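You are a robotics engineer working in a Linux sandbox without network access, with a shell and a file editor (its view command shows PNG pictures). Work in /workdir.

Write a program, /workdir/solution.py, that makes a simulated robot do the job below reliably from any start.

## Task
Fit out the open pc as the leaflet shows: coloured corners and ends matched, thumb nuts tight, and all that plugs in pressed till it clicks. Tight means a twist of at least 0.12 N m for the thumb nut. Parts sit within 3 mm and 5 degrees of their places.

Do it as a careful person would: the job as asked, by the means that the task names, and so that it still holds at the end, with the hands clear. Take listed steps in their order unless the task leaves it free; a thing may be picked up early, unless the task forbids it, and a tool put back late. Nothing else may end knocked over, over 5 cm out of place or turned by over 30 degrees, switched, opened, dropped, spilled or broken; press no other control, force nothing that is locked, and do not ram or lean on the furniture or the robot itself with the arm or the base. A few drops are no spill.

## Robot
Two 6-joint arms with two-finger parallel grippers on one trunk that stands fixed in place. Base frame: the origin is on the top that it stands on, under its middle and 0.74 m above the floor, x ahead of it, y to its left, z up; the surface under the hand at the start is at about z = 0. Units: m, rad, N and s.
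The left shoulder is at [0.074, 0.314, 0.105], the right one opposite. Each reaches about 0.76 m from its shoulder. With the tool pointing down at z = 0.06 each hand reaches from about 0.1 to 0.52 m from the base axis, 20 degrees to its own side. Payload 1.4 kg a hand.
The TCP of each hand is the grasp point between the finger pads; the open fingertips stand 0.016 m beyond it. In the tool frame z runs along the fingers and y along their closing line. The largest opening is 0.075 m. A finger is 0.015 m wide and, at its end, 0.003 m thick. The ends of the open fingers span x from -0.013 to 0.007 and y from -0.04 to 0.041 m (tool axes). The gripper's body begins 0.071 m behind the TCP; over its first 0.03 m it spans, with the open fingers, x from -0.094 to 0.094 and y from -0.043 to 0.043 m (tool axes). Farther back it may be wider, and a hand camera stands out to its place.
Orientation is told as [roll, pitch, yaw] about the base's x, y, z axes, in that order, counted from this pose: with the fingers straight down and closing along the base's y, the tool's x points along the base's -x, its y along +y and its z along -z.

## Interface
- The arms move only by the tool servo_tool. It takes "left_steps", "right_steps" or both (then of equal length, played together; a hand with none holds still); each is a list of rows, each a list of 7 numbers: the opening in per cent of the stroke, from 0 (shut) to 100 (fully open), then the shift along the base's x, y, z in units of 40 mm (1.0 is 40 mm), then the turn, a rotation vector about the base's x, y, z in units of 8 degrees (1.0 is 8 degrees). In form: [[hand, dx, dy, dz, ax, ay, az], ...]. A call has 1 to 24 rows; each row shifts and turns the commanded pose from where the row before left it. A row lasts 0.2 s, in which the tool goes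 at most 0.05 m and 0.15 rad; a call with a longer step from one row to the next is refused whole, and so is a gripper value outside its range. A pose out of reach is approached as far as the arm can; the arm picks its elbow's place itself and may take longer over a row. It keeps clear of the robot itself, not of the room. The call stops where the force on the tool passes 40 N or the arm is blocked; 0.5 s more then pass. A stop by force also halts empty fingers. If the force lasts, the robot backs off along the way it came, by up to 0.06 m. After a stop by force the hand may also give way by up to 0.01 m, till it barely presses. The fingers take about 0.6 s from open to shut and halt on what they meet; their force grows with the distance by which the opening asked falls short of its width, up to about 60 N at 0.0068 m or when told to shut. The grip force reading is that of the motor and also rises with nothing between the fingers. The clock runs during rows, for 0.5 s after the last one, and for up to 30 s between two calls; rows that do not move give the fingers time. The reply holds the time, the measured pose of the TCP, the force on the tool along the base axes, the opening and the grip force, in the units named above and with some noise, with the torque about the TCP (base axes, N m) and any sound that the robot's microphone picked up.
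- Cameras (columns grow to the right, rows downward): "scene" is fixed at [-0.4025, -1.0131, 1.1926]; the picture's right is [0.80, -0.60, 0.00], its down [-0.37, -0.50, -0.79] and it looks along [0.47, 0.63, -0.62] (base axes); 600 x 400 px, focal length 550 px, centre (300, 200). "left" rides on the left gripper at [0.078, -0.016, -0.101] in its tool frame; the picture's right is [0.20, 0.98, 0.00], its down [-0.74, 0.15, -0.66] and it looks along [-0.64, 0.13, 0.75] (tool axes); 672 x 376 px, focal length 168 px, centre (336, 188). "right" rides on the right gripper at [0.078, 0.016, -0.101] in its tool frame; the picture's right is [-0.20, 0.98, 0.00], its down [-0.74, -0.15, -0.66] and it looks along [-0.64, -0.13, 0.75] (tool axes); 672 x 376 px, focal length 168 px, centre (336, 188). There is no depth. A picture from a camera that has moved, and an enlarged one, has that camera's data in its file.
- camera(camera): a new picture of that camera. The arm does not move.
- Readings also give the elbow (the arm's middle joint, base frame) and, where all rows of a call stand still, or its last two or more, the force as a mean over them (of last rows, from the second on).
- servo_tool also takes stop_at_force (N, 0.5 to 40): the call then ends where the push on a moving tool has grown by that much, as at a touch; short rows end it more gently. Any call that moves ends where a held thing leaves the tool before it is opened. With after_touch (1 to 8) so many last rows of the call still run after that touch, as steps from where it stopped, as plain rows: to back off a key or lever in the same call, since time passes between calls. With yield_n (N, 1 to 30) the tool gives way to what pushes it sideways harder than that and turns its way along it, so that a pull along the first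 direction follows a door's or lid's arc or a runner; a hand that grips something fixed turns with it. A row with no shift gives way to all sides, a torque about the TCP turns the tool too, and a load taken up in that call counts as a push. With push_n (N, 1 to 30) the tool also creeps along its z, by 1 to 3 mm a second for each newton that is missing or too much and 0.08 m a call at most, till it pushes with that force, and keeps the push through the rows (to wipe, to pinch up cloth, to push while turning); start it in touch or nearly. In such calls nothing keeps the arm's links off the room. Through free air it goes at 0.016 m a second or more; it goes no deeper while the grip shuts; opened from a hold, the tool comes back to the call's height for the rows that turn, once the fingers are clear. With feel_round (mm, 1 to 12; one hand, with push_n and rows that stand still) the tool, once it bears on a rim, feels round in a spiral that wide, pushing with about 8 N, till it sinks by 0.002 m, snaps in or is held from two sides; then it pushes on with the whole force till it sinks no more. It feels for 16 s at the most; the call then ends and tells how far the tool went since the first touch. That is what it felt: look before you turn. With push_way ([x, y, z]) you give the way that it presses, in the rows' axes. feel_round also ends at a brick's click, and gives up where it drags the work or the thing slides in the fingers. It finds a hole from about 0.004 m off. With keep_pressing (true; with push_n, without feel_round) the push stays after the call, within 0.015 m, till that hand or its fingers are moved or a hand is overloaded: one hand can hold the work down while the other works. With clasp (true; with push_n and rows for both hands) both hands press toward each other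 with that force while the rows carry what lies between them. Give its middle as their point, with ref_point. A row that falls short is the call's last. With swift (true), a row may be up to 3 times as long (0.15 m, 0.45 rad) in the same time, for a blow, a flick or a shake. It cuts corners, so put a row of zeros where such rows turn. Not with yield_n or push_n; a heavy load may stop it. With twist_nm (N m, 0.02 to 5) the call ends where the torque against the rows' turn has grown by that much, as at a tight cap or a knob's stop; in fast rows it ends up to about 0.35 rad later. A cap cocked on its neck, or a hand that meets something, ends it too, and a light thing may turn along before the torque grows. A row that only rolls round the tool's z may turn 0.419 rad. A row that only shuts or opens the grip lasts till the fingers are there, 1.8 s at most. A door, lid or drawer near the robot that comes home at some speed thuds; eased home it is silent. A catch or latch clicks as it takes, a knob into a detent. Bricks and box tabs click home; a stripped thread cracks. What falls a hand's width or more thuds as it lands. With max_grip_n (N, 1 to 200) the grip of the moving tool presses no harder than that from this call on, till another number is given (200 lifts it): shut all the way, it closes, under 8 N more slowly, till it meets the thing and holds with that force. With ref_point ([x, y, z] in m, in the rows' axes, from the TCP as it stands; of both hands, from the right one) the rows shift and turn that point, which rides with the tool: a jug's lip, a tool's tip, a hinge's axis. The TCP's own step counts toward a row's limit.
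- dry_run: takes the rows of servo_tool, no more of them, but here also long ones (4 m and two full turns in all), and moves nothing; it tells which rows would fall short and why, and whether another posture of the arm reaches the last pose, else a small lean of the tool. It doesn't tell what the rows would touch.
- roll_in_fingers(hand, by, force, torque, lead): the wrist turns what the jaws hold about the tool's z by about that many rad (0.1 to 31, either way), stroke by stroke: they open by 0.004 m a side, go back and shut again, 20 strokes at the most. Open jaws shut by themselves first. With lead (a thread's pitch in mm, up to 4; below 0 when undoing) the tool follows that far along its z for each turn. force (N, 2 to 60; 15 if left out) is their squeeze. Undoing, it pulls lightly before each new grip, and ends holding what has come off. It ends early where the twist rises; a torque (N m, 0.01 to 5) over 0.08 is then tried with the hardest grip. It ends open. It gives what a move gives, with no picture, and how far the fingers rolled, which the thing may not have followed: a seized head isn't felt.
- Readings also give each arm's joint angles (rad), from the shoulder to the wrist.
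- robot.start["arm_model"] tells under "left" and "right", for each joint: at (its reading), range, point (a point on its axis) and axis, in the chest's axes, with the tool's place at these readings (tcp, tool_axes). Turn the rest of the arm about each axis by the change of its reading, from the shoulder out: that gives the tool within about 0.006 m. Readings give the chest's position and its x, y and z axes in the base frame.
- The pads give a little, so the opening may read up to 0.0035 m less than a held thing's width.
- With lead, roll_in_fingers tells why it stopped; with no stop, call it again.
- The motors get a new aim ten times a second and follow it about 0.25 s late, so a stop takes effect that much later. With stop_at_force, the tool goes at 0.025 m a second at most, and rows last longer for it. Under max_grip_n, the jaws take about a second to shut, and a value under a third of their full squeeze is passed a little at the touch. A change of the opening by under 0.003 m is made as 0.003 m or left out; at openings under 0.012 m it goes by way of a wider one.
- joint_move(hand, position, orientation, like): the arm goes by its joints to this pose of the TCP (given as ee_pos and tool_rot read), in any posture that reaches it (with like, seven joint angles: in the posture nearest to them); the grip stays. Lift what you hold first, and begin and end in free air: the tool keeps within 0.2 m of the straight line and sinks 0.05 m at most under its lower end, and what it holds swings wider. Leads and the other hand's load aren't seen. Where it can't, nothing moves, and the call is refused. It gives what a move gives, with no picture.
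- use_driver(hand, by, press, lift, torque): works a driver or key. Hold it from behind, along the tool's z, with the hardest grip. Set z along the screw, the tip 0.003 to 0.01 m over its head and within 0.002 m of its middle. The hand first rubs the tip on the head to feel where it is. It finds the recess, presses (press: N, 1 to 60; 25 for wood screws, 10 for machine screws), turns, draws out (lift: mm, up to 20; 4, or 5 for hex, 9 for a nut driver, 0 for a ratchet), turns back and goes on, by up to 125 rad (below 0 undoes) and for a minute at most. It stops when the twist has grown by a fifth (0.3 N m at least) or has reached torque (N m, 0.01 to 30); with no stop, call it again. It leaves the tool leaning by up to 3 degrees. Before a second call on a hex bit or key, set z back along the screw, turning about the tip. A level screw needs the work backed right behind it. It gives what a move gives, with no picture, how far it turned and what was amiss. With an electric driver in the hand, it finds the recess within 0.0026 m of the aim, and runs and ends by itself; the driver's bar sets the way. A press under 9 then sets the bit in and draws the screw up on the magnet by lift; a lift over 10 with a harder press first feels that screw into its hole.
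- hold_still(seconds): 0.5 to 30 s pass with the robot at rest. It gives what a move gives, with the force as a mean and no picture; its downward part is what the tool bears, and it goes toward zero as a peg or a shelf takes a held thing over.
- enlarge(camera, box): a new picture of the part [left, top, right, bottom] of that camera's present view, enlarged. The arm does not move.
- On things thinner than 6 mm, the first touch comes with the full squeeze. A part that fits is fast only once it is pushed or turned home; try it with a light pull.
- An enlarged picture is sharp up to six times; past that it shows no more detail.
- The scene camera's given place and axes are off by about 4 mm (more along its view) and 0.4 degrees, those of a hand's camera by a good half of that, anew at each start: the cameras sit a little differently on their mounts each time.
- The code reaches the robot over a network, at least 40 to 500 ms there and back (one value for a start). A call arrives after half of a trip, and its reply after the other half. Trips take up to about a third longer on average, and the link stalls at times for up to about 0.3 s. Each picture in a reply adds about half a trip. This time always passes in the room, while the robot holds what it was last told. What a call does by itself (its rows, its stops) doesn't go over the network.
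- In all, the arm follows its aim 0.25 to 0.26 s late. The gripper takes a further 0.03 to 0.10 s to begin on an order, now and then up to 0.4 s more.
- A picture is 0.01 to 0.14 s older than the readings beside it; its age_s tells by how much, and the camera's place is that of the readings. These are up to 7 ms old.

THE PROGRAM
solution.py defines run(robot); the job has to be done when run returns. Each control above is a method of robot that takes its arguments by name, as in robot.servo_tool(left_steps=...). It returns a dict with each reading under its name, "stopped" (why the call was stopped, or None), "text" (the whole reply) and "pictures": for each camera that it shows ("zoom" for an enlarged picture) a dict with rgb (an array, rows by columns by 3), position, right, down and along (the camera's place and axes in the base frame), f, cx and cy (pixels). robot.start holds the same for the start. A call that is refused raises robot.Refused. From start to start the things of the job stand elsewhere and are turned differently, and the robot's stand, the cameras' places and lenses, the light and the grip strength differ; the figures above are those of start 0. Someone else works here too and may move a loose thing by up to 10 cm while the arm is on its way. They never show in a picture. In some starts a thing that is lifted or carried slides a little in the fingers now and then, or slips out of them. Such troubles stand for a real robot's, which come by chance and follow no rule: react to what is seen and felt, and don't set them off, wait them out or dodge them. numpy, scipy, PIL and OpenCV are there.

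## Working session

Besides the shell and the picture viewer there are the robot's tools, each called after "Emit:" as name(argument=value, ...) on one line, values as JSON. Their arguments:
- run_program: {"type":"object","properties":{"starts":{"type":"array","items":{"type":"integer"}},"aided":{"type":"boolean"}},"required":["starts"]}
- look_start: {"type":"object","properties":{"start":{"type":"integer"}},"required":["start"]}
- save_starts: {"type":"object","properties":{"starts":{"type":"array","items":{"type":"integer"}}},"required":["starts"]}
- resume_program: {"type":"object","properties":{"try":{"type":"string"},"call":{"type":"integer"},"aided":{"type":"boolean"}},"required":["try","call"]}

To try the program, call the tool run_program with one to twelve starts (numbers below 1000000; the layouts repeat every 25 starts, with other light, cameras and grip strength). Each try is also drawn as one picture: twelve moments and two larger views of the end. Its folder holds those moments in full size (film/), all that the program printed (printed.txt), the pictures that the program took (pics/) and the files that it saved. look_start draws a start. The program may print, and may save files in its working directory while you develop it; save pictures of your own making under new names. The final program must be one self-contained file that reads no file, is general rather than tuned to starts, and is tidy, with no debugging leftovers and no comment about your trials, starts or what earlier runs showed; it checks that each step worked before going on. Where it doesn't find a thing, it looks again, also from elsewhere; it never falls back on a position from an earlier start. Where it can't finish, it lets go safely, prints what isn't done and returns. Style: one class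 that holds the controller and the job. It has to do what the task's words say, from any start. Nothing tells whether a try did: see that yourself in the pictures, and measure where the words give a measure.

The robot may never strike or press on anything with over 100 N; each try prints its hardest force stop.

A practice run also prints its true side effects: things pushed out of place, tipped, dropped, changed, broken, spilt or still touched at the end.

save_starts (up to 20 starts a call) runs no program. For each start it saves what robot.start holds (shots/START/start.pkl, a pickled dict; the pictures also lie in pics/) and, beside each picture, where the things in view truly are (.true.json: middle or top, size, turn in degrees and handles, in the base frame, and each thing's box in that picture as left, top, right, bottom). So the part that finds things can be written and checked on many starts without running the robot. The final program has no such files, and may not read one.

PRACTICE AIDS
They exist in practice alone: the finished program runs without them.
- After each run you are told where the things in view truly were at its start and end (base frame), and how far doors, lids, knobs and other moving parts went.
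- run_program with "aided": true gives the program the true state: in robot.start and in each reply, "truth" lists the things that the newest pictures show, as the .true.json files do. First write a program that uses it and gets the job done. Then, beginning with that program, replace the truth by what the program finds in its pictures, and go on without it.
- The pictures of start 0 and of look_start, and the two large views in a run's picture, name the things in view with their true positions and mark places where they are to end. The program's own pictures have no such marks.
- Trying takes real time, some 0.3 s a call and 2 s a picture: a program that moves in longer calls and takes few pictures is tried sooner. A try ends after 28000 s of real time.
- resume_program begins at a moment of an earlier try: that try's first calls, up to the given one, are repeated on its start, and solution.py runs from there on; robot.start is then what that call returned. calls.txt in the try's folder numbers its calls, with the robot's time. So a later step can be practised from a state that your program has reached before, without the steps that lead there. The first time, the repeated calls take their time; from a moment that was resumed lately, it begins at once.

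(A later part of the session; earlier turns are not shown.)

```bash
cd /workdir; cat src/g_robot.py src/k_work.py
```

```text
# ---------------------------------------------------------------- the job

class Trouble(Exception):
    """A step did not go as planned."""


class Assembler:
    """Drives both arms, keeps track of the things on the table and fits the parts into the PC."""

    def __init__(self, robot):
        self.robot = robot
        self.random = np.random.default_rng(0)
        self.arms = [Record(name=name, side=side, offsets=np.zeros(6), play=np.zeros(6), trim=np.zeros(6),
                            load=None, opening=STROKE, joints=unchain(side, read_pose(robot.start, name)), white=None)
                     for name, side in (("left", 1), ("right", -1))]
        self.clicks = 0    # heard so far, less the pops of what came out again
        self.attempt = None    # the arm last sent to work, and its joint angles there
        self.setbacks = []    # the attempts that failed in the step at hand
        self.note(robot.start)
        for arm in self.arms:
            arm.aim = read_pose(robot.start, arm.name)
            whole = robot.start["pictures"][arm.name]
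            arm.given_mount = arm.mount = inverse(arm.aim) @ camera_pose(whole)
            arm.lens = Record(f=whole["f"], centre=np.array([whole["cx"], whole["cy"]]),
                              size=np.array(whole["rgb"].shape[1::-1]))
        self.stand = np.eye(4)
        self.pc = Record(kind=None, shape=pc_shape(), pose=None, astray=False)
        self.kinds = part_kinds()
        self.things = []
        self.fixtures = relief([(fixtures_shape(), np.eye(4))], np.zeros(MAP_SIZE))[..., 0] * np.float32(1e-4)
        self.clutter = np.zeros(MAP_SIZE // 2, np.float32)
        self.ground = self.fixtures
        self.levels = None

    # ------------------------------------------------------------ where the arms are

    def note(self, reply):
        """Takes in the readings of a reply."""
        for arm in self.arms:
            joints = read_joints(reply, arm.name, arm.side)
            arm.play = np.clip(arm.play - (joints - arm.joints), -PLAY, PLAY)
            arm.joints = joints
            arm.width = reply[arm.name + "_gripper_width"]
            arm.force = np.array(reply[arm.name + "_wrist_force"])
            arm.torque = np.array(reply[arm.name + "_ft_torque"])
        self.clicks += str(reply.get("heard")).count("snap") - str(reply.get("heard")).count("pop")
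        return reply

    def other(self, arm):
        return self.arms[arm is self.arms[0]]

    def links(self, arm, joints):
        """Where the arm truly is at these readings."""
        joints = joints + arm.offsets
        links = chain(arm.side, joints + sag(arm.side, joints))
        return Record(tool=self.stand @ links.tool, points=apply(self.stand, links.points))

    def tool(self, arm):
        return self.links(arm, arm.joints + arm.play).tool

    def solve(self, arm, tool):
        """The readings at which the tool truly has this pose."""
        joints = unchain(arm.side, inverse(self.stand) @ tool)
        return joints - sag(arm.side, joints) - arm.offsets

    def reach(self, arm, joints):
        return np.minimum(leeway(joints), leeway(joints + arm.offsets))

    def present(self, without=()):
        """All that is known to rest on the table or in the PC."""
        held = [arm.load.part for arm in self.arms if arm.load]
        return [thing for thing in [self.pc] + self.things
                if thing.pose is not None and not any(thing is t for t in [*without, *held])]

    def scene(self, without=()):
        return [(thing.shape, thing.pose) for thing in self.present(without)]

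    def chart(self, *without):
        self.levels = relief(self.scene(without), self.ground)

    def room(self, arm, joints, opening, load=None, company=None):
        """The least distance of the arm and its load from the things and from company, at each row of joints."""
        links = self.links(arm, joints)
        hand = hand_skin(arm.side)
        points = hand_points(arm.side, links.tool, opening)
        room = (room_over(self.levels, points, np.where(hand.room > 0, 1, 2.5)) - hand.room).min(-1)
        _, upper, elbow, pitch, wrist, _ = np.moveaxis(links.points[..., None, :], -3, 0)
        limbs = np.concatenate([elbow + k * (pitch - elbow) for k in np.linspace(0, 1, 6)] + [wrist], -2)
        room = np.minimum(room, room_over(self.levels, limbs).min(-1) - 0.04)
        rough = points[..., hand.room > 3 * MM, :]
        if load:
            carried = apply(links.tool @ load.pose, load.part.shape.skin)
            room = np.minimum(room, room_over(self.levels, carried).min(-1))
            rough = np.concatenate([rough, carried], -2)
        room = np.minimum(room, room_along(upper, elbow, rough).min(-1) - 0.04)
        room = np.minimum(room, 1.5 * room_to_trunk(arm.side, joints, opening))
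        if company:
            room = np.minimum(room, self.room_from(company, np.concatenate([points, rough], -2), limbs))
        return room

    def room_from(self, arm, points, limbs):
        """The least distance of each row of points, and of limbs around them, from this arm."""
        links = self.links(arm, arm.joints)
        joints = np.r_[links.points[1:5], [apply(links.tool, [-0.044, 0, -0.1])]]
        bones = list(zip(joints, joints[1:]))
        room = np.min([room_along(a, b, limbs).min(-1) - 0.09 for a, b in bones]
                      + [room_along(a, b, points[..., ::5, :]).min(-1) - 0.055 for a, b in bones[:3]], 0)
        near = length(points[:, 0] - links.tool[:3, 3]) < 0.35
        if near.any():
            local = apply(inverse(links.tool), points[near])
            beside = room_beside(hand_solids(arm.side, round(arm.width, 3)), local)
            if arm.load:
                beside = np.minimum(beside, room_beside(arm.load.part.shape.bulk, apply(inverse(arm.load.pose), local)))
            room[near] = np.minimum(room[near], beside.min(-1))
        return room

    # ------------------------------------------------------------ moving

    def send(self, arm, aims, rest=0, **options):
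        """Commands these read poses, a row each; gives the reply of the last call."""
        aims = np.concatenate([[arm.aim], aims, np.repeat([aims[-1] if len(aims) else arm.aim], rest, 0)])
        turns = log_rot(aims[1:, :3, :3] @ np.swapaxes(aims[:-1, :3, :3], 1, 2)) / (8 * DEG)
        shifts = np.diff(aims[:, :3, 3], axis=0) / 0.04
        rows = np.c_[np.full(len(turns), arm.opening / STROKE * 100), shifts, turns]
        for first in range(0, len(rows), 24):
            reply = self.note(self.robot.servo_tool(**{arm.name + "_steps": rows[first:first + 24].tolist()}, **options))
            arm.aim = aims[first:first + 25][-1]
            audit(arm, reply)  #dbg
            reply["halt"] = reply["stopped"] or next((key for key in reply if "out of reach" in key), None)
            if reply["halt"]:
                self.anchor(arm)
                break
        if arm.load and "left the tool" in str(reply["halt"]):
            self.miss_load(arm)
        return reply

    def unhindered(self, arm, reply):
        if reply["halt"]:
            raise Trouble(f"the {arm.name} arm was held up ({reply['halt']})")

    def paced(self, arm, waypoints, pace=1.0):
        """Read poses, a row each, that lead through these joint angles, easing in and out."""
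        corners = np.r_[[unchain(arm.side, arm.aim)], waypoints]
        dense = np.concatenate([np.linspace(a, b, 20, endpoint=False) for a, b in zip(corners, corners[1:])]
                               + [corners[-1:]])
        tools = chain(arm.side, dense).tool
        steps = gap(tools[:-1], tools[1:])
        effort = np.r_[0, np.cumsum(np.maximum(length(steps[:, :3]) / 0.145, length(steps[:, 3:]) / 0.045) + 1e-9)]
        count = max(1, math.ceil(effort[-1] / pace + min(1.5, effort[-1])))
        speeds = np.minimum(1, np.minimum(np.arange(count) + 0.8, count - np.arange(count) - 0.3) / 2)
        speeds = np.minimum(speeds * effort[-1] / speeds.sum(), 1)
        marks = np.cumsum(speeds)
        if marks[-1] < effort[-1] - 1e-6:
            marks = np.linspace(0, effort[-1], count + 1)[1:]
        return chain(arm.side, np.stack([np.interp(marks, effort, column) for column in dense.T], -1)).tool

    def glide(self, arm, waypoints, pace=1.0, rest=0):
        self.unhindered(arm, self.send(arm, self.paced(arm, waypoints, pace), rest))

    def anchor(self, arm):
        """Sets the command to where the hand is, so that it is known from here on."""
        arm.aim = here = chain(arm.side, arm.joints).tool
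        angles = Rotation.from_matrix(here[:3, :3] @ DOWNWARD).as_euler("xyz")
        try:
            self.note(self.robot.joint_move(hand=arm.name, position=here[:3, 3].tolist(), orientation=angles.tolist(),
                                            like=np.insert(arm.joints, 2, 0).tolist()))
            trace('anchored', steps(here, chain(arm.side, arm.joints).tool), 'F', arm.force, level=1.5)  #dbg
        except self.robot.Refused as refusal:
            print(f"The {arm.name} arm stays as it is: {refusal}.")

    def room_for(self, arm, joints):
        """The room that the arm, as it now is, would have at each row of joints."""
        opening = arm.width if arm.load else max(arm.opening, arm.width)
        return self.room(arm, joints, opening, arm.load, self.other(arm))

    def headroom(self, arm, tool):
        """The shift from this pose of the tool, upward or else backward, that gives the arm room to move about."""
        ways = np.r_[[UP], spin(Y, np.array([0, -35, -70, 35]) * DEG)[..., Z] @ -tool[:3, :3].T]
        shifts = ways[:, None] * np.arange(0, 0.1, 0.01)[:, None]
        joints = self.solve(arm, shifted(tool, shifts.reshape(-1, 3)))
        room, reach = (values.reshape(len(ways), -1) for values in (self.room_for(arm, joints), self.reach(arm, joints)))
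        open_way = np.minimum.accumulate((reach > 0.025) & (room > min(room[0, 0], 5 * MM) - 2 * MM), 1)
        worth = np.minimum(room, 0.02) - 0.05 * length(shifts) * (3 - 2 * (ways == UP).all(1, keepdims=True))
        return shifts.reshape(-1, 3)[np.where(open_way, worth, -1).argmax()]

    def route(self, arm, goal):
        """Waypoints from here to these joint angles that keep the arm clear, or None; ways are grown from both ends."""
        start = arm.joints
        ends = self.room_for(arm, np.array([start, goal]))
        tips = chain(arm.side, np.array([start, goal])).tool[:, :3, 3]

        def clear(a, b):
            joints = np.linspace(a, b, int(np.abs((b - a) * [2, 2, 2, 1.5, 1, 0.6]).max() / 0.07) + 3)
            away = length(chain(arm.side, joints).tool[:, None, :3, 3] - tips)
            needed = np.minimum(0.022, (ends - 2 * MM + 0.2 * away).min(1))
            return all((self.room_for(arm, joints[k::3]) >= needed[k::3]).all() for k in range(3))

        if self.reach(arm, goal) < -0.01 or ends[1] < -3 * MM:
            return None
        if clear(start, goal):
            return [goal]
        leaving, arriving = [[start]], [[goal]]
        for k in range(160):
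            own, others = (leaving, arriving) if k % 2 else (arriving, leaving)
            way = own[self.random.integers(len(own)) * (k > 12)]
            lifts = self.random.normal([0, -0.25, 0.1, -0.2, 0, 0], [0.25, 0.2, 0.3, 0.25, 0.25, 0.2], (6, 6))
            vias = way[-1] + lifts * self.random.uniform(0.3, 1.2)
            vias = vias[self.reach(arm, vias) > 0.01]
            via = vias[np.minimum(self.room_for(arm, vias), 0.06).argmax()] if len(vias) else way[-1]
            if len(vias) and clear(way[-1], via):
                own.append(way + [via])
                for rest in [others[0]] + sorted(others[1:], key=lambda rest: length(rest[-1] - via))[:3]:
                    if clear(via, rest[-1]):
                        return (own[-1] + rest[::-1])[::1 if k % 2 else -1][1:]
        return None

    def travel(self, arm, goal, rest=0):
        self.withdraw(arm, self.headroom(arm, self.tool(arm)))
        waypoints = self.route(arm, goal)
        if waypoints is None:
            raise Trouble(f"there is no clear way for the {arm.name} arm")
        self.glide(arm, waypoints, rest=rest)
        arm.trim = np.zeros(6)

    def posture(self, arm, heading, radius, height, tilt):
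        """Joint angles with the hand at this radius and heading (outward is positive) from its shoulder."""
        turn = spin(Z, arm.side * heading)
        place = shoulder(arm.side) * [1, 1, 0] + turn @ [radius, 0, height]
        return unchain(arm.side, pose(turn @ spin(Y, -tilt) @ DOWNWARD, place))

    def parking(self, arm):
        return self.posture(arm, 0.7, 0.18, 0.24, 0.45)

    def park(self, arm):
        goal = self.parking(arm)
        if np.abs(goal - arm.joints).max() > 0.1:
            self.travel(arm, goal)

    def grip(self, arm, opening):
        arm.opening = float(np.clip(opening, 0, STROKE))
        self.send(arm, np.zeros((0, 4, 4)), 1)

    # ------------------------------------------------------------ looking

    def picture(self, arm, middle, zoom):
        """An enlarged picture from this hand, around a pixel of its whole view."""
        size = arm.lens.size
        half = size / 2 / np.clip(zoom, 1.01, 6)
        middle = np.clip(middle, half + 0.01, size - half - 0.01)
        shot = self.robot.enlarge(camera=arm.name, box=[*(middle - half), *(middle + half)])["pictures"]["zoom"]
        joints = unchain(arm.side, camera_pose(shot) @ inverse(arm.given_mount)) + arm.play
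        tool = self.links(arm, joints).tool
        return Record(arm=arm, joints=joints, tool=tool, pose=tool @ arm.mount, own=self.robot_scene(arm, tool),
                      rgb=cv2.GaussianBlur(np.asarray(shot["rgb"], np.uint8), (0, 0), 0.7), white=arm.white,
                      f=shot["f"], centre=np.array([shot["cx"], shot["cy"]]), size=size)

    def robot_scene(self, arm, tool):
        """What a hand's camera may see of the robot: its own fingers and upper arm, and the other arm."""
        other = self.other(arm)
        theirs = self.links(other, other.joints + other.play)
        return ([(fingers_shape(round(arm.width, 4)), tool), (hand_shape(other.side, round(other.width, 4)), theirs.tool)]
                + arm_scene(self.links(arm, arm.joints))[:1] + arm_scene(theirs))

    def look_at(self, arm, points, spare=0.0):
        """A picture from this hand that holds these points, with some m to spare around them."""
        lens = arm.lens
        local = apply(inverse(self.tool(arm) @ arm.mount), points)
        pixels = np.clip(project(lens, local), 0, lens.size)
        extent = np.ptp(pixels, axis=0) + 2 * spare * lens.f / np.median(local[:, Z])
        return self.picture(arm, (pixels.min(0) + pixels.max(0)) / 2, (lens.size / np.maximum(extent, 1)).min())

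    def viewpoints(self, arm, targets, distances, lowest=0.35):
        """Joint angles, spread at random, from which the hand's camera sees a target past its fingers."""
        count = len(targets)
        draw = lambda low, high: self.random.uniform(low, high, count)
        heading, rise = draw(-math.pi, math.pi), np.arcsin(draw(lowest, 1))
        ray = -np.stack([np.cos(rise) * np.cos(heading), np.cos(rise) * np.sin(heading), np.sin(rise)], -1)
        in_camera = axes_from([0, -0.55, 1], [0, 1, 0])
        turn = axes_from(ray, self.random.normal(size=(count, 3))) @ in_camera.T
        joints = self.solve(arm, pose(turn, targets - ray * draw(*distances)[:, None]) @ inverse(arm.mount))
        return joints[(self.reach(arm, joints) > 0.08) & (np.abs(joints[:, 4] - math.pi / 2) < 0.8)]

    # ------------------------------------------------------------ moving finely

    def ease(self, arm, joints, rest=3):
        """A short smooth move of the command to these joint angles."""
        start = unchain(arm.side, arm.aim)
        step = gap(arm.aim, chain(arm.side, joints).tool)
        count = 4 + int(max(length(step[:3]) / 0.06, length(step[3:]) / 0.02))
        shares = (1 - np.cos(np.arange(1, count + 1) * math.pi / count)) / 2
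        return self.send(arm, chain(arm.side, start + shares[:, None] * (joints - start)).tool, rest)

    def learn(self, arm, tool):
        """Learns by how much the joints trail on their way to this pose; gives what is left to go."""
        arm.trim = np.clip(arm.trim + 0.8 * (self.solve(arm, tool) - arm.joints - arm.play), -0.1, 0.1)
        here = self.tool(arm)
        trace('   step z %.1f left' % (here[2, 3] / MM), (tool - here)[:3, 3] / MM, 'rot', gap(here, tool)[:3] / DEG, 'F', arm.force, 'lead', (unchain(arm.side, arm.aim) - arm.joints) * 1e3, level=2)  #dbg
        return Record(shift=(tool - here)[:3, 3], turn=length(gap(here, tool)[:3]))

    def step_to(self, arm, tool):
        self.unhindered(arm, self.ease(arm, self.solve(arm, tool) + arm.trim))
        return self.learn(arm, tool)

    def strain(self, arm, way):
        """The force with which the hand pushes this way, beyond what friction may take."""
        here = self.tool(arm)
        slope = (self.solve(arm, shifted(here, MM * way)) - self.solve(arm, here)) / MM
        led = (STIFFNESS * (unchain(arm.side, arm.aim) - arm.joints)) @ slope - FRICTION @ np.abs(slope)
        return min(led, -arm.force @ way - 1.5)

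    def relax(self, arm):
        """Takes the push off the hand and leaves it where it is."""
        arm.trim = np.zeros(6)
        self.ease(arm, arm.joints, 2)

    def steer(self, arm, tool, within, weights=1):
        """Brings the tool to this pose in free air."""
        for _ in range(7):
            left = self.step_to(arm, tool)
            if length(left.shift * weights) < within and left.turn < 12 * within:
                break

    def creep(self, arm, tool, stride):
        """Goes straight to this pose step by step; gives how far short of it something stopped the hand."""
        start = self.tool(arm)[:3, 3]
        way, distance = unit(tool[:3, 3] - start), length(tool[:3, 3] - start)
        left, stalls = distance, 0
        for _ in range(int(distance / stride) + 10):
            before = left
            self.step_to(arm, shifted(tool, -way * max(left - stride, 0)))
            left, strain = (tool[:3, 3] - self.tool(arm)[:3, 3]) @ way, self.strain(arm, way)
            stalls = (stalls + 1 + (strain > 4)) * (before - left < 0.4 * stride and strain > 1)
            if left < 0.6 * MM or stalls > 1:
                break
        return left

    def stir(self, arm):
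        """Bears down lightly and pushes round in a widening circle, so that what rests on a rim may find its way in."""
        joints, turns = arm.joints, np.linspace(0, 1, 18)
        forces = spin(Z, 5 * math.pi * turns)[..., X] * np.interp(turns, [0, 0.1, 0.9, 1], [0, 3, 6, 0])[:, None] - 5 * UP
        aims = joints + np.array([deflection(arm.side, joints, force) for force in forces])
        self.unhindered(arm, self.send(arm, np.r_[self.paced(arm, aims[:1]), chain(arm.side, aims[1:]).tool], 1))

    def press(self, arm, most, aside, clicks):
        """Presses the held part down ever harder, and with a force aside, till more clicks are heard or the force is at its most."""
        joints = arm.joints
        lean = lambda force: self.ease(arm, joints + deflection(arm.side, joints, force), 2)
        for force in (8, 16, 22, 27, 31, 35, 38, 41, 44, 47, 50):
            halted = lean(aside - force * UP)["halt"]
            trace('   press', force, 'moved', (self.tool(arm) - self.links(arm, joints).tool)[:3, 3] / MM, 'F', arm.force, level=1.5)  #dbg
            if halted or self.clicks > clicks or arm.force[Z] > most or force > 1.4 * most:
                break
        trace('pressed', force, 'F', arm.force, 'click' if self.clicks > clicks else 'silent')  #dbg
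        if force > 8:
            lean(-3 * UP)
        self.relax(arm)

    def withdraw(self, arm, shift, rest=0):
        """Moves the hand straight by this shift, as far as the arm reaches."""
        joints = self.solve(arm, shifted(self.tool(arm), np.linspace(0, 1, 9)[1:, None] * shift))
        trim = FRICTION / STIFFNESS * np.tanh((joints[-1] - arm.joints) / 0.02)
        if arm.load:
            trim += deflection(arm.side, arm.joints, 1.5 * UP)
        joints = joints[np.minimum.accumulate(self.reach(arm, joints + trim) > 0.005)]
        if len(joints) and length(shift) > MM:
            arm.trim = trim
            self.glide(arm, joints + trim, 0.3, rest)

    def go_near(self, arm, tool):
        """Brings the tool to this pose by a clear way, the last of it slowly, and lets it settle there."""
        self.attempt = arm, self.solve(arm, tool)
        if np.abs(self.solve(arm, tool) - arm.joints).max() > 0.12:
            above = shifted(tool, self.headroom(arm, tool))
            self.travel(arm, self.solve(arm, above))
            if (above != tool).any():
                self.steer(arm, above, 4 * MM, [1, 1, 0.3])
        self.steer(arm, tool, 3 * MM)
```

```bash
cd /workdir; cat src/h_calib.py src/i_find.py src/n_job.py
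```

```text
    # ------------------------------------------------------------ getting to know the robot and the room

    def wake(self):
        """Lifts both hands away from the table and learns how their cameras sit and see."""
        self.chart()
        for arm in self.arms:
            ready = self.posture(arm, 0, 0.24, 0.24, 0.45)
            self.glide(arm, [arm.joints + [0, -0.3, 0.2, 0, 0, 0], ready])
            self.anchor(arm)
            self.note(self.robot.hold_still(seconds=1.0))
            whole = self.robot.camera(camera=arm.name)["pictures"][arm.name]
            arm.given_mount = arm.mount = inverse(chain(arm.side, arm.joints).tool) @ camera_pose(whole)

    def sweep(self, arm, headings):
        """Pictures of the table from a ring of high postures; they also tell its colour."""
        views = []
        for heading in headings:
            self.travel(arm, self.posture(arm, heading, 0.24, 0.24, 0.45), rest=1)
            views += self.panorama(arm)
        self.park(arm)
        arm.white = table_colour(views)
        return [Record(**{**vars(view), "white": arm.white}) for view in views]

    def panorama(self, arm):
        return [self.picture(arm, arm.lens.size * [column, 0.25], 2) for column in (0.28, 0.72)]

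    def survey(self, places, stops):
        """Pictures that show these places on the table from several sides."""
        options = []
        for arm in self.arms:
            joints = self.viewpoints(arm, self.random.choice(places, 3000), (0.22, 0.42))[:250]
            options += [(arm, q) for q in joints[self.room(arm, joints, arm.opening, arm.load) > 0.03]]
        eyes = np.array([self.links(arm, joints).tool @ arm.mount for arm, joints in options])
        lens = self.arms[0].lens
        local = apply(inverse(eyes), places)
        pixels = project(lens, local) / lens.size
        framed = (np.abs(pixels[..., 0] - 0.5) < 0.45) & (np.abs(pixels[..., 1] - 0.22) < 0.2)
        sight = eyes[:, None, :3, 3] - places
        worth = framed * np.minimum(1, 0.3 * unit(sight)[..., Z] / np.maximum(local[..., Z], 0.1))
        known = relief(self.scene(), 0 * self.ground)
        for share in (0.1, 0.2, 0.35, 0.5):
            worth *= room_over(known, places + share * sight) >= 0
        need, chosen = np.ones(len(places)), []
        for _ in range(stops):
            best = int(np.argmax(worth @ need))
            chosen.append(options[best])
            need *= 1 - 0.7 * worth[best]
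            worth *= np.minimum(1, length(eyes[:, :3, 3] - eyes[best, :3, 3]) / 0.12)[:, None]
        views = []
        for arm in self.arms:
            goals = [joints for owner, joints in chosen if owner is arm]
            if goals:
                self.park(self.other(arm))
                views += [view for _ in self.tour(arm, goals) for view in self.panorama(arm)]
        return views

    def tour(self, arm, goals):
        """Visits these joint angles, the nearest first, and pauses at each that can be reached."""
        while goals:
            waypoints = self.route(arm, goals.pop(np.abs(np.array(goals) - arm.joints).max(1).argmin()))
            if waypoints:
                self.glide(arm, waypoints, rest=2)
                yield

    def find_pc(self, views, former=None):
        """The PC's rough pose, found from its large green board and its former pose."""
        boards = []
        for view in views:
            tone = tones(view.rgb, view.white)
            green = cv2.morphologyEx(np.uint8((tone[..., 1] < -0.25) & (tone[..., 2] < -0.12)), cv2.MORPH_CLOSE,
                                     np.ones((7, 7)))
            rows, columns = np.nonzero(green[::4, ::4])
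            boards.append(on_level(view, 4.0 * np.c_[columns, rows], 0.012))
        cells = np.int32((np.concatenate(boards)[:, :2] - MAP_LOW) / 0.01)
        cells = cells[(cells >= 0).all(1) & (cells < MAP_SIZE // 5).all(1)]
        seen = np.zeros(MAP_SIZE // 5, np.float32)
        seen[cells[:, 0], cells[:, 1]] = 1
        crowd = cv2.GaussianBlur(cv2.blur(seen, (19, 19)), (0, 0), 2)
        middle = np.r_[MAP_LOW + (np.array(np.unravel_index(crowd.argmax(), crowd.shape)) + 0.5) * 0.01, 0]
        turns = spin(Z, np.array([0, 0.2, -0.2, 0.4, -0.4, 0.6, -0.6]))
        guesses = [] if former is None else [former, pose(former[:3, :3], middle - former[:3, :3] @ [0, 0.04, 0])]
        best = Record(found=0)
        for guess in guesses + list(pose(turns, middle - turns @ [0, 0.04, 0])):
            for view in sorted(views, key=lambda v: -shown(v, apply(guess, self.pc.shape.skin)))[:3]:
                best = max(best, fit([view], self.pc.shape, guess, doubt(3, 14), rounds=5), key=lambda r: r.found)
            if best.found > (0.3 if former is None else 0.22):
                return level(best.pose)
        raise Trouble("the PC was not found")

    def calibrate(self):
        """Looks at the PC from all round to learn how far the readings are off."""
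        unknown = box("any", (-400, 500), (-1500, 1500), (0, 90)) + box("any", (125, 500), (-1500, 1500), (0, 300))
        self.levels = relief([(body(unknown), self.pc.pose)], self.ground)
        sightings, tips = [], []
        for arm in self.arms:
            distance = length(self.pc.pose[:3, 3] - shoulder(arm.side))
            options = self.viewpoints(arm, np.tile(self.pc.pose[:3, 3], (4000, 1)), (0.18, max(0.3, distance - 0.1)))[:200]
            options = options[self.room(arm, options, arm.opening, None, self.other(arm)) > 0.03]
            chosen = [options[0]]
            while len(chosen) < 10:
                spread = length((options[:, None] - np.array(chosen)) * [2.5, 2, 1.5, 1.5, 1.5, 0.6]).min(1)
                chosen.append(options[spread.argmax()])
            for _ in self.tour(arm, chosen):
                view = self.look_at(arm, apply(self.pc.pose, 0.8 * self.pc.shape.skin))
                unsure = 1 if sum(seen.arm is arm for seen, *_ in sightings) < 3 else 0.15
                spread = about(inverse(view.pose) @ self.pc.pose, doubt(3, 14)) + doubt(1, 10)
                result = home_in([view], self.pc.shape, self.pc.pose, unsure * spread, [], self.random)
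                if result.found > 0.32:
                    sightings.append((view, inverse(view.pose) @ result.pose, result.information))
                if len(chosen) % 3 == 0:
                    tips.append(self.look_at(arm, apply(self.tool(arm), [[0, y, 0] for y in (-0.045, 0.045)]), 0.012))
                if len(sightings) > 1:
                    self.adjust(sightings, tips if not chosen else [])
            self.park(arm)
        self.adjust(sightings, tips)
        if min(sum(view.arm is arm for view, *_ in sightings) for arm in self.arms) < 5:
            raise Trouble("the PC could not be seen well enough")

    def adjust(self, sightings, tips):
        """Fits the stand's lean, the PC's place, the joints' offsets and the cameras' mounts to what was seen."""
        mounts = []
        for arm in self.arms:
            own = [Record(**{**vars(view), "pose": arm.given_mount, "own": []}) for view in tips if view.arm is arm]
            result = fit(own, fingers_shape(round(arm.width, 4)), np.eye(4), doubt(0.3, 2.5), rounds=5)
            if result.found > 0.2:
                mounts.append((arm, inverse(arm.given_mount) @ result.pose, root(result.information, doubt(0.3, 0.3))))
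        weights = [root(information, doubt(0.05, 0.25)) for *_, information in sightings]
        start = self.pc.pose
        spreads = np.r_[0.015, 0.015, 0.004, 0.1, 0.05, 0.05, np.tile([0.04] * 6 + [0.004] * 3 + [0.0025] * 3, 2)]

        def misfit(values):
            self.stand = pose(exp_rot([*values[:2], 0]), [0, 0, values[2]])
            self.pc.pose = start @ pose(spin(Z, values[3]), [*values[4:6], 0])
            out = [values / spreads]
            for arm, own in zip(self.arms, values[6:].reshape(2, 12)):
                arm.offsets, arm.mount = own[:6], nudged(arm.given_mount, own[6:])
                mine = [k for k, (view, *_) in enumerate(sightings) if view.arm is arm]
                if mine:
                    tools = self.links(arm, np.array([sightings[k][0].joints for k in mine])).tool
                    steps = gap(tools @ arm.mount @ np.array([sightings[k][1] for k in mine]), self.pc.pose)
                    out += [weights[k] @ step for k, step in zip(mine, steps)]
            return np.concatenate(out + [weight @ gap(arm.mount @ seen, np.eye(4)) for arm, seen, weight in mounts])

        misfit(least_squares(misfit, 0 * spreads, x_scale=spreads, loss="soft_l1", f_scale=3, max_nfev=30).x)

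    # ------------------------------------------------------------ finding the things

    def workable(self, points):
        """Which of these points lie on the work area around the PC and within an arm's reach."""
        x, y, _ = np.moveaxis(apply(inverse(self.pc.pose), points), -1, 0)
        return ((points[..., X] > 0) & (points[..., X] < 0.69) & (np.abs(y) < 0.52)
                & (np.hypot(points[..., X] - 0.06, np.abs(points[..., Y]) - 0.3) < 0.66))

    def in_pc(self, points):
        return (np.abs(apply(inverse(self.pc.pose), points)[:, :2]) < self.pc.shape.high[:2]).all(1)

    def work_area(self, spacing, covered=False):
        """Places on the table of the work area that nothing known covers, or else on top of what does."""
        places = np.array([(x, y, 0) for x in np.arange(0.01, 0.7, spacing) for y in np.arange(-0.9, 0.95, spacing)])
        places = places[self.workable(places)]
        places[:, Z] = np.maximum(-room_over(relief(self.scene(), self.fixtures), places), 0)
        return places[places[:, Z] < (0.06 if covered else 3 * MM)]

    def prepare(self, views, without=()):
        """Gives each view a sketch in which the known things are entered."""
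        for view in views:
            view.sketch = sketch(view)
            cover(view.sketch, view.own + self.scene(without) + [(fixtures_shape(), np.eye(4))])
        return views

    def find_leaflets(self, views):
        """Finds the leaflet behind the PC and its neighbour."""
        shape = leaflet_shape()
        for beside in (0, -0.665):
            guess = self.pc.pose @ pose(position=[0.17, beside, 0])
            foot = apply(guess, [[x, y, 1.7 * x] for x in (0, 0.04) for y in np.linspace(-0.25 - beside / 2, 0.25, 5)])
            best = sorted(views, key=lambda view: -shown(view, foot))[:8]
            seen = max((fit(best, shape, guess @ pose(position=[x, y, 0]), doubt([0.2, 0.5, 1.2], [7, 9, 0.3]),
                            self.scene(), 3, 60) for x in np.linspace(-0.03, 0.03, 4) for y in np.linspace(-0.04, 0.04, 5)),
                       key=lambda result: result.found)
            self.things.append(Record(kind=None, shape=shape, seat=None,
                                      pose=seen.pose if seen.found > 0.25 else guess @ pose(position=[-0.035, 0, 0])))

    def take_stock(self, first_views):
        """Looks over the work area and enters the parts, their holders and whatever else stands there."""
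        for view in first_views:
            view.tool = self.links(view.arm, view.joints).tool
            view.pose, view.own[0] = view.tool @ view.arm.mount, (view.own[0][0], view.tool)
        views = self.survey(self.work_area(0.03), 12) + first_views
        keep_views(self, views, None)  #dbg
        return self.read_stock(views)

    def read_stock(self, views):
        self.things = []
        self.find_leaflets(views)
        self.prepare(views)
        wanted = [kind for kind in self.kinds for _ in kind.seats]
        wanted.sort(key=lambda kind: (SEARCH_ORDER.index(kind.marks[0]), -length(kind.shape.high - kind.shape.low)))
        sought = [Record(kind=kind, shape=kind.shape, pose=None, merit=0, last=None, doubted=[], misses=0, seat=None)
                  for kind in holder_kinds() + wanted]
        self.things += sought
        for sure in (0.01, 0.22):
            for thing in (thing for thing in sought if thing.merit < sure):
                self.spot(views, thing, self.workable)
                for view in views if thing.merit else []:
                    cover(view.sketch, [(thing.shape, thing.pose)])
            for holder in self.holders():
                self.settle_holder(views, holder)
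        self.map_clutter(views, self.workable)
        return views

    def holders(self):
        return [thing for thing in self.present() if thing.kind and not len(thing.kind.seats)]

    def settle_holder(self, views, holder):
        """Lets the parts that wait in a holder tell which way round it lies."""
        told = [level(part.pose @ inverse(home)) for part in self.present() if part.kind for home in homes_of(holder, part)]
        frames = np.array([holder.pose] + told)
        corners = apply(frames, [holder.shape.low, holder.shape.high])
        votes = (length(corners[:, None] - corners).max(-1) < 0.015).sum(1)
        seen = weigh(views, holder.kind, frames[votes.argmax()], self.scene([holder]))
        holder.pose = bedded(holder.kind, seen.pose)

    def spot(self, views, thing, allowed):
        """Enters where the views show a thing that is missing, if they show it better than any before."""
        possible = lambda points: allowed(points) & (~self.in_pc(points) | (thing.kind.leans > 1))
        homes = [holder.pose @ home for holder in self.holders() for home in homes_of(holder, thing)]
        seen = detect(views, thing.kind, possible, self.present([thing]), self.random, homes, thing.doubted)
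        if seen and seen.merit > thing.merit:
            thing.pose, thing.merit = seen.pose, seen.merit

    def look_for(self, part):
        """Looks for a part that is missing: near its last place, then at what is unknown, and then all over."""
        around = lambda radius: lambda points: self.workable(points) & (length((points - part.last)[..., :2]) < radius)
        unknown = relief([], self.ground - self.fixtures)
        cluttered = lambda points: self.workable(points) & (room_over(unknown, points * [1, 1, 0] + 3 * MM * UP) < 0)
        stages = [(around(0.12), 4), (around(0.25), 6)] * (part.last is not None) + [(cluttered, 6), (self.workable, 12)]
        views, best, part.merit = [], None, 0
        for thing in self.present() if part.last is not None else []:
            if thing.kind and len(thing.kind.seats) and thing.seat is None and thing.merit < 0.22:
                thing.pose = None if around(0.05)(apply(thing.pose, thing.shape.middle)) else thing.pose
        for where, stops in stages:
            part.pose = None
            self.chart()
            places = self.work_area(0.015 if where is cluttered else 0.03, part.kind.leans > 1)
            if where(places).any():
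                views += self.prepare(self.survey(places[where(places)], stops))
                keep_views(self, views, part)  #dbg
                self.spot(views, part, self.workable if where is cluttered else where)
            best = part.pose = best if part.pose is None else part.pose
            trace('look_for', part.kind.name, stops, *([part.pose[:3, 3] / MM, 'up', part.pose[Z, :3], 'merit %.2f' % part.merit] if part.merit else ['nothing']))  #dbg
            if part.merit > 0.22:
                break
        if part.pose is not None:
            shot(sorted(views, key=lambda v: -shown(v, apply(part.pose, part.shape.skin)))[:2], part.shape, part.pose, self.scene([part]), 'found')  #dbg
            for view in views:
                cover(view.sketch, [(part.shape, part.pose)])
            middle = apply(part.pose, part.shape.middle)
            self.map_clutter(views, lambda points: self.workable(points) & (length((points - middle)[..., :2]) < 0.12))
        part.kind = part.kind if part.pose is not None else tumbled(part.kind)

    def look_for_pc(self):
        """Finds the PC anew after it was not seen at its place."""
        corners = np.array([(x, y, 0.03) for x in np.linspace(-0.15, 0.15, 7) for y in np.linspace(-0.2, 0.2, 9)])
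        views = self.survey(apply(self.pc.pose, corners), 3)
        self.move_pc(self.find_pc(views, self.pc.pose))
        self.pc.astray = False

    def map_clutter(self, views, seen):
        """Raises the ground outside the work area, and at the places seen where unknown things stand."""
        cells = np.stack(np.meshgrid(*[np.arange(0, n, 2) for n in MAP_SIZE], indexing="ij"), -1)
        places = np.dstack([MAP_LOW + (cells + 1) * CELL, 0 * cells[..., 0]])
        heights = np.where(self.workable(places) | (np.abs(places[..., Y]) < 0.25), self.clutter * ~seen(places), 0.09)
        free = seen(places) & (room_over(relief(self.scene(), self.fixtures), places + 6 * MM * UP, 9) > 8 * MM)
        heights[free] = clutter([view.sketch for view in views], places[free])
        heights = cv2.morphologyEx(np.float32(heights), cv2.MORPH_OPEN, np.ones((2, 2)))
        self.clutter = cv2.morphologyEx(heights, cv2.MORPH_CLOSE, np.ones((3, 3)))
        self.ground = np.maximum(self.fixtures, np.kron(self.clutter, np.ones((2, 2), np.float32)))
        self.chart()

    # ------------------------------------------------------------ the steps of the leaflet

    def recover(self):
        """Eases both hands off whatever they touch and takes them clear."""
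        self.chart()
        for arm in sorted(self.arms, key=lambda arm: bool(arm.load)):
            try:
                self.relax(arm)
                if not arm.load and arm.width < MM:
                    self.grip(arm, 2 * SLACK)
                tool = self.tool(arm)
                room = lambda tools: self.room_for(arm, self.solve(arm, tools))
                if room(tool[None])[0] < 0.02:
                    ways = HOVER * np.array([UP, -tool[:3, Z]])
                    self.withdraw(arm, ways[(room(shifted(tool, ways / 3)) + room(shifted(tool, ways))).argmax()])
                self.anchor(arm)
                if not arm.load:
                    self.park(arm)
            except (Trouble, self.robot.Refused) as trouble:
                print(f"While clearing the hands, {trouble}.")

    def persist(self, step, *arguments):
        """Repeats a step till it tells that it is done, and clears the hands after each setback."""
        self.setbacks = []
        for _ in range(6 * SETBACKS):
            try:
                if step(*arguments):
                    return
            except (Trouble, self.robot.Refused) as trouble:
                print(f"Trying again: {trouble}.")
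                save(self, 'trouble')  #dbg
                self.recover()
                self.setbacks.append(self.attempt)
                if len(self.setbacks) > SETBACKS:
                    raise Trouble(trouble) from None
        raise Trouble("it does not get on")

    def advance(self, kind, seat):
        """Does the next thing that brings a part of this kind into this seat; tells whether it is home."""
        if self.pc.astray:
            self.look_for_pc()
        parts = [thing for thing in self.things if thing.kind and thing.kind.name == kind.name]
        for part in parts:
            if part.seat is not None and np.array_equal(part.seat, seat):
                return not kind.proud or self.tighten(part)
        for part in parts:
            if part.pose is None and (part.last is not None or all(p.pose is None or p.seat is not None for p in parts)):
                self.look_for(part)
        holder = next((arm for arm in self.arms if arm.load), None)
        if holder:
            self.feel_load(holder)
            plan = self.plan(holder.load.part, seat)
            plan.then() if plan.cost < np.inf else self.put_down(holder)
            return False
        loose = [part for part in parts if part.seat is None and part.pose is not None]
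        if not loose:
            raise Trouble(f"no {kind.name} was found")
        strayed = [part for part in loose if self.in_pc(apply(part.pose, part.shape.middle)[None])[0]]
        part, plan = min(((part, self.plan(part, seat)) for part in strayed or loose), key=lambda pair: pair[1].cost)
        low = np.ptp(apply(part.pose, part.shape.skin)[:, Z]) < 0.03 or plan.cost == np.inf
        aside = self.plan_shove(part) if low and plan.cost > 3 * REGRIP else plan
        if aside.cost + REGRIP < plan.cost:
            self.shove(aside.arm, part, aside.tool, aside.shift)
        elif plan.cost < np.inf:
            self.take(plan.arm, part, plan.grip)
        else:
            self.lose(part, "lies where no grip was found for it", doubted=True)
        return False

    def let_go(self):
        """Puts what is held down on the table, gently, and takes both hands away."""
        for arm in self.arms * 3:
            try:
                if arm.load:
                    self.put_down(arm)
            except (Trouble, self.robot.Refused) as trouble:
                print(f"While letting go, {trouble}.")
                self.recover()
                self.setbacks.append(self.attempt)
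        self.recover()

    def get_ready(self):
        """Finds the PC, learns the arms' errors on it and takes stock of the table."""
        views = [view for arm in self.arms for view in self.sweep(arm, (0.6, -0.1, -0.8))]
        self.pc.pose = self.find_pc(views)
        self.calibrate()
        self.take_stock(views)
        return True

    def work(self):
        """Does the job in the leaflet's order."""
        steps = [(kind, seat) for kind in self.kinds for seat in kind.seats]
        try:
            self.wake()
            self.persist(self.get_ready)
            while steps:
                self.persist(self.advance, *steps[0])
                steps.pop(0)
            print("The PC is fitted out.")
        except (Trouble, self.robot.Refused) as trouble:
            print(f"Stopped: {trouble}. Not fitted: {', '.join(kind.name for kind, _ in steps)}.")
        self.let_go()


def run(robot):
    Assembler(robot).work()
```

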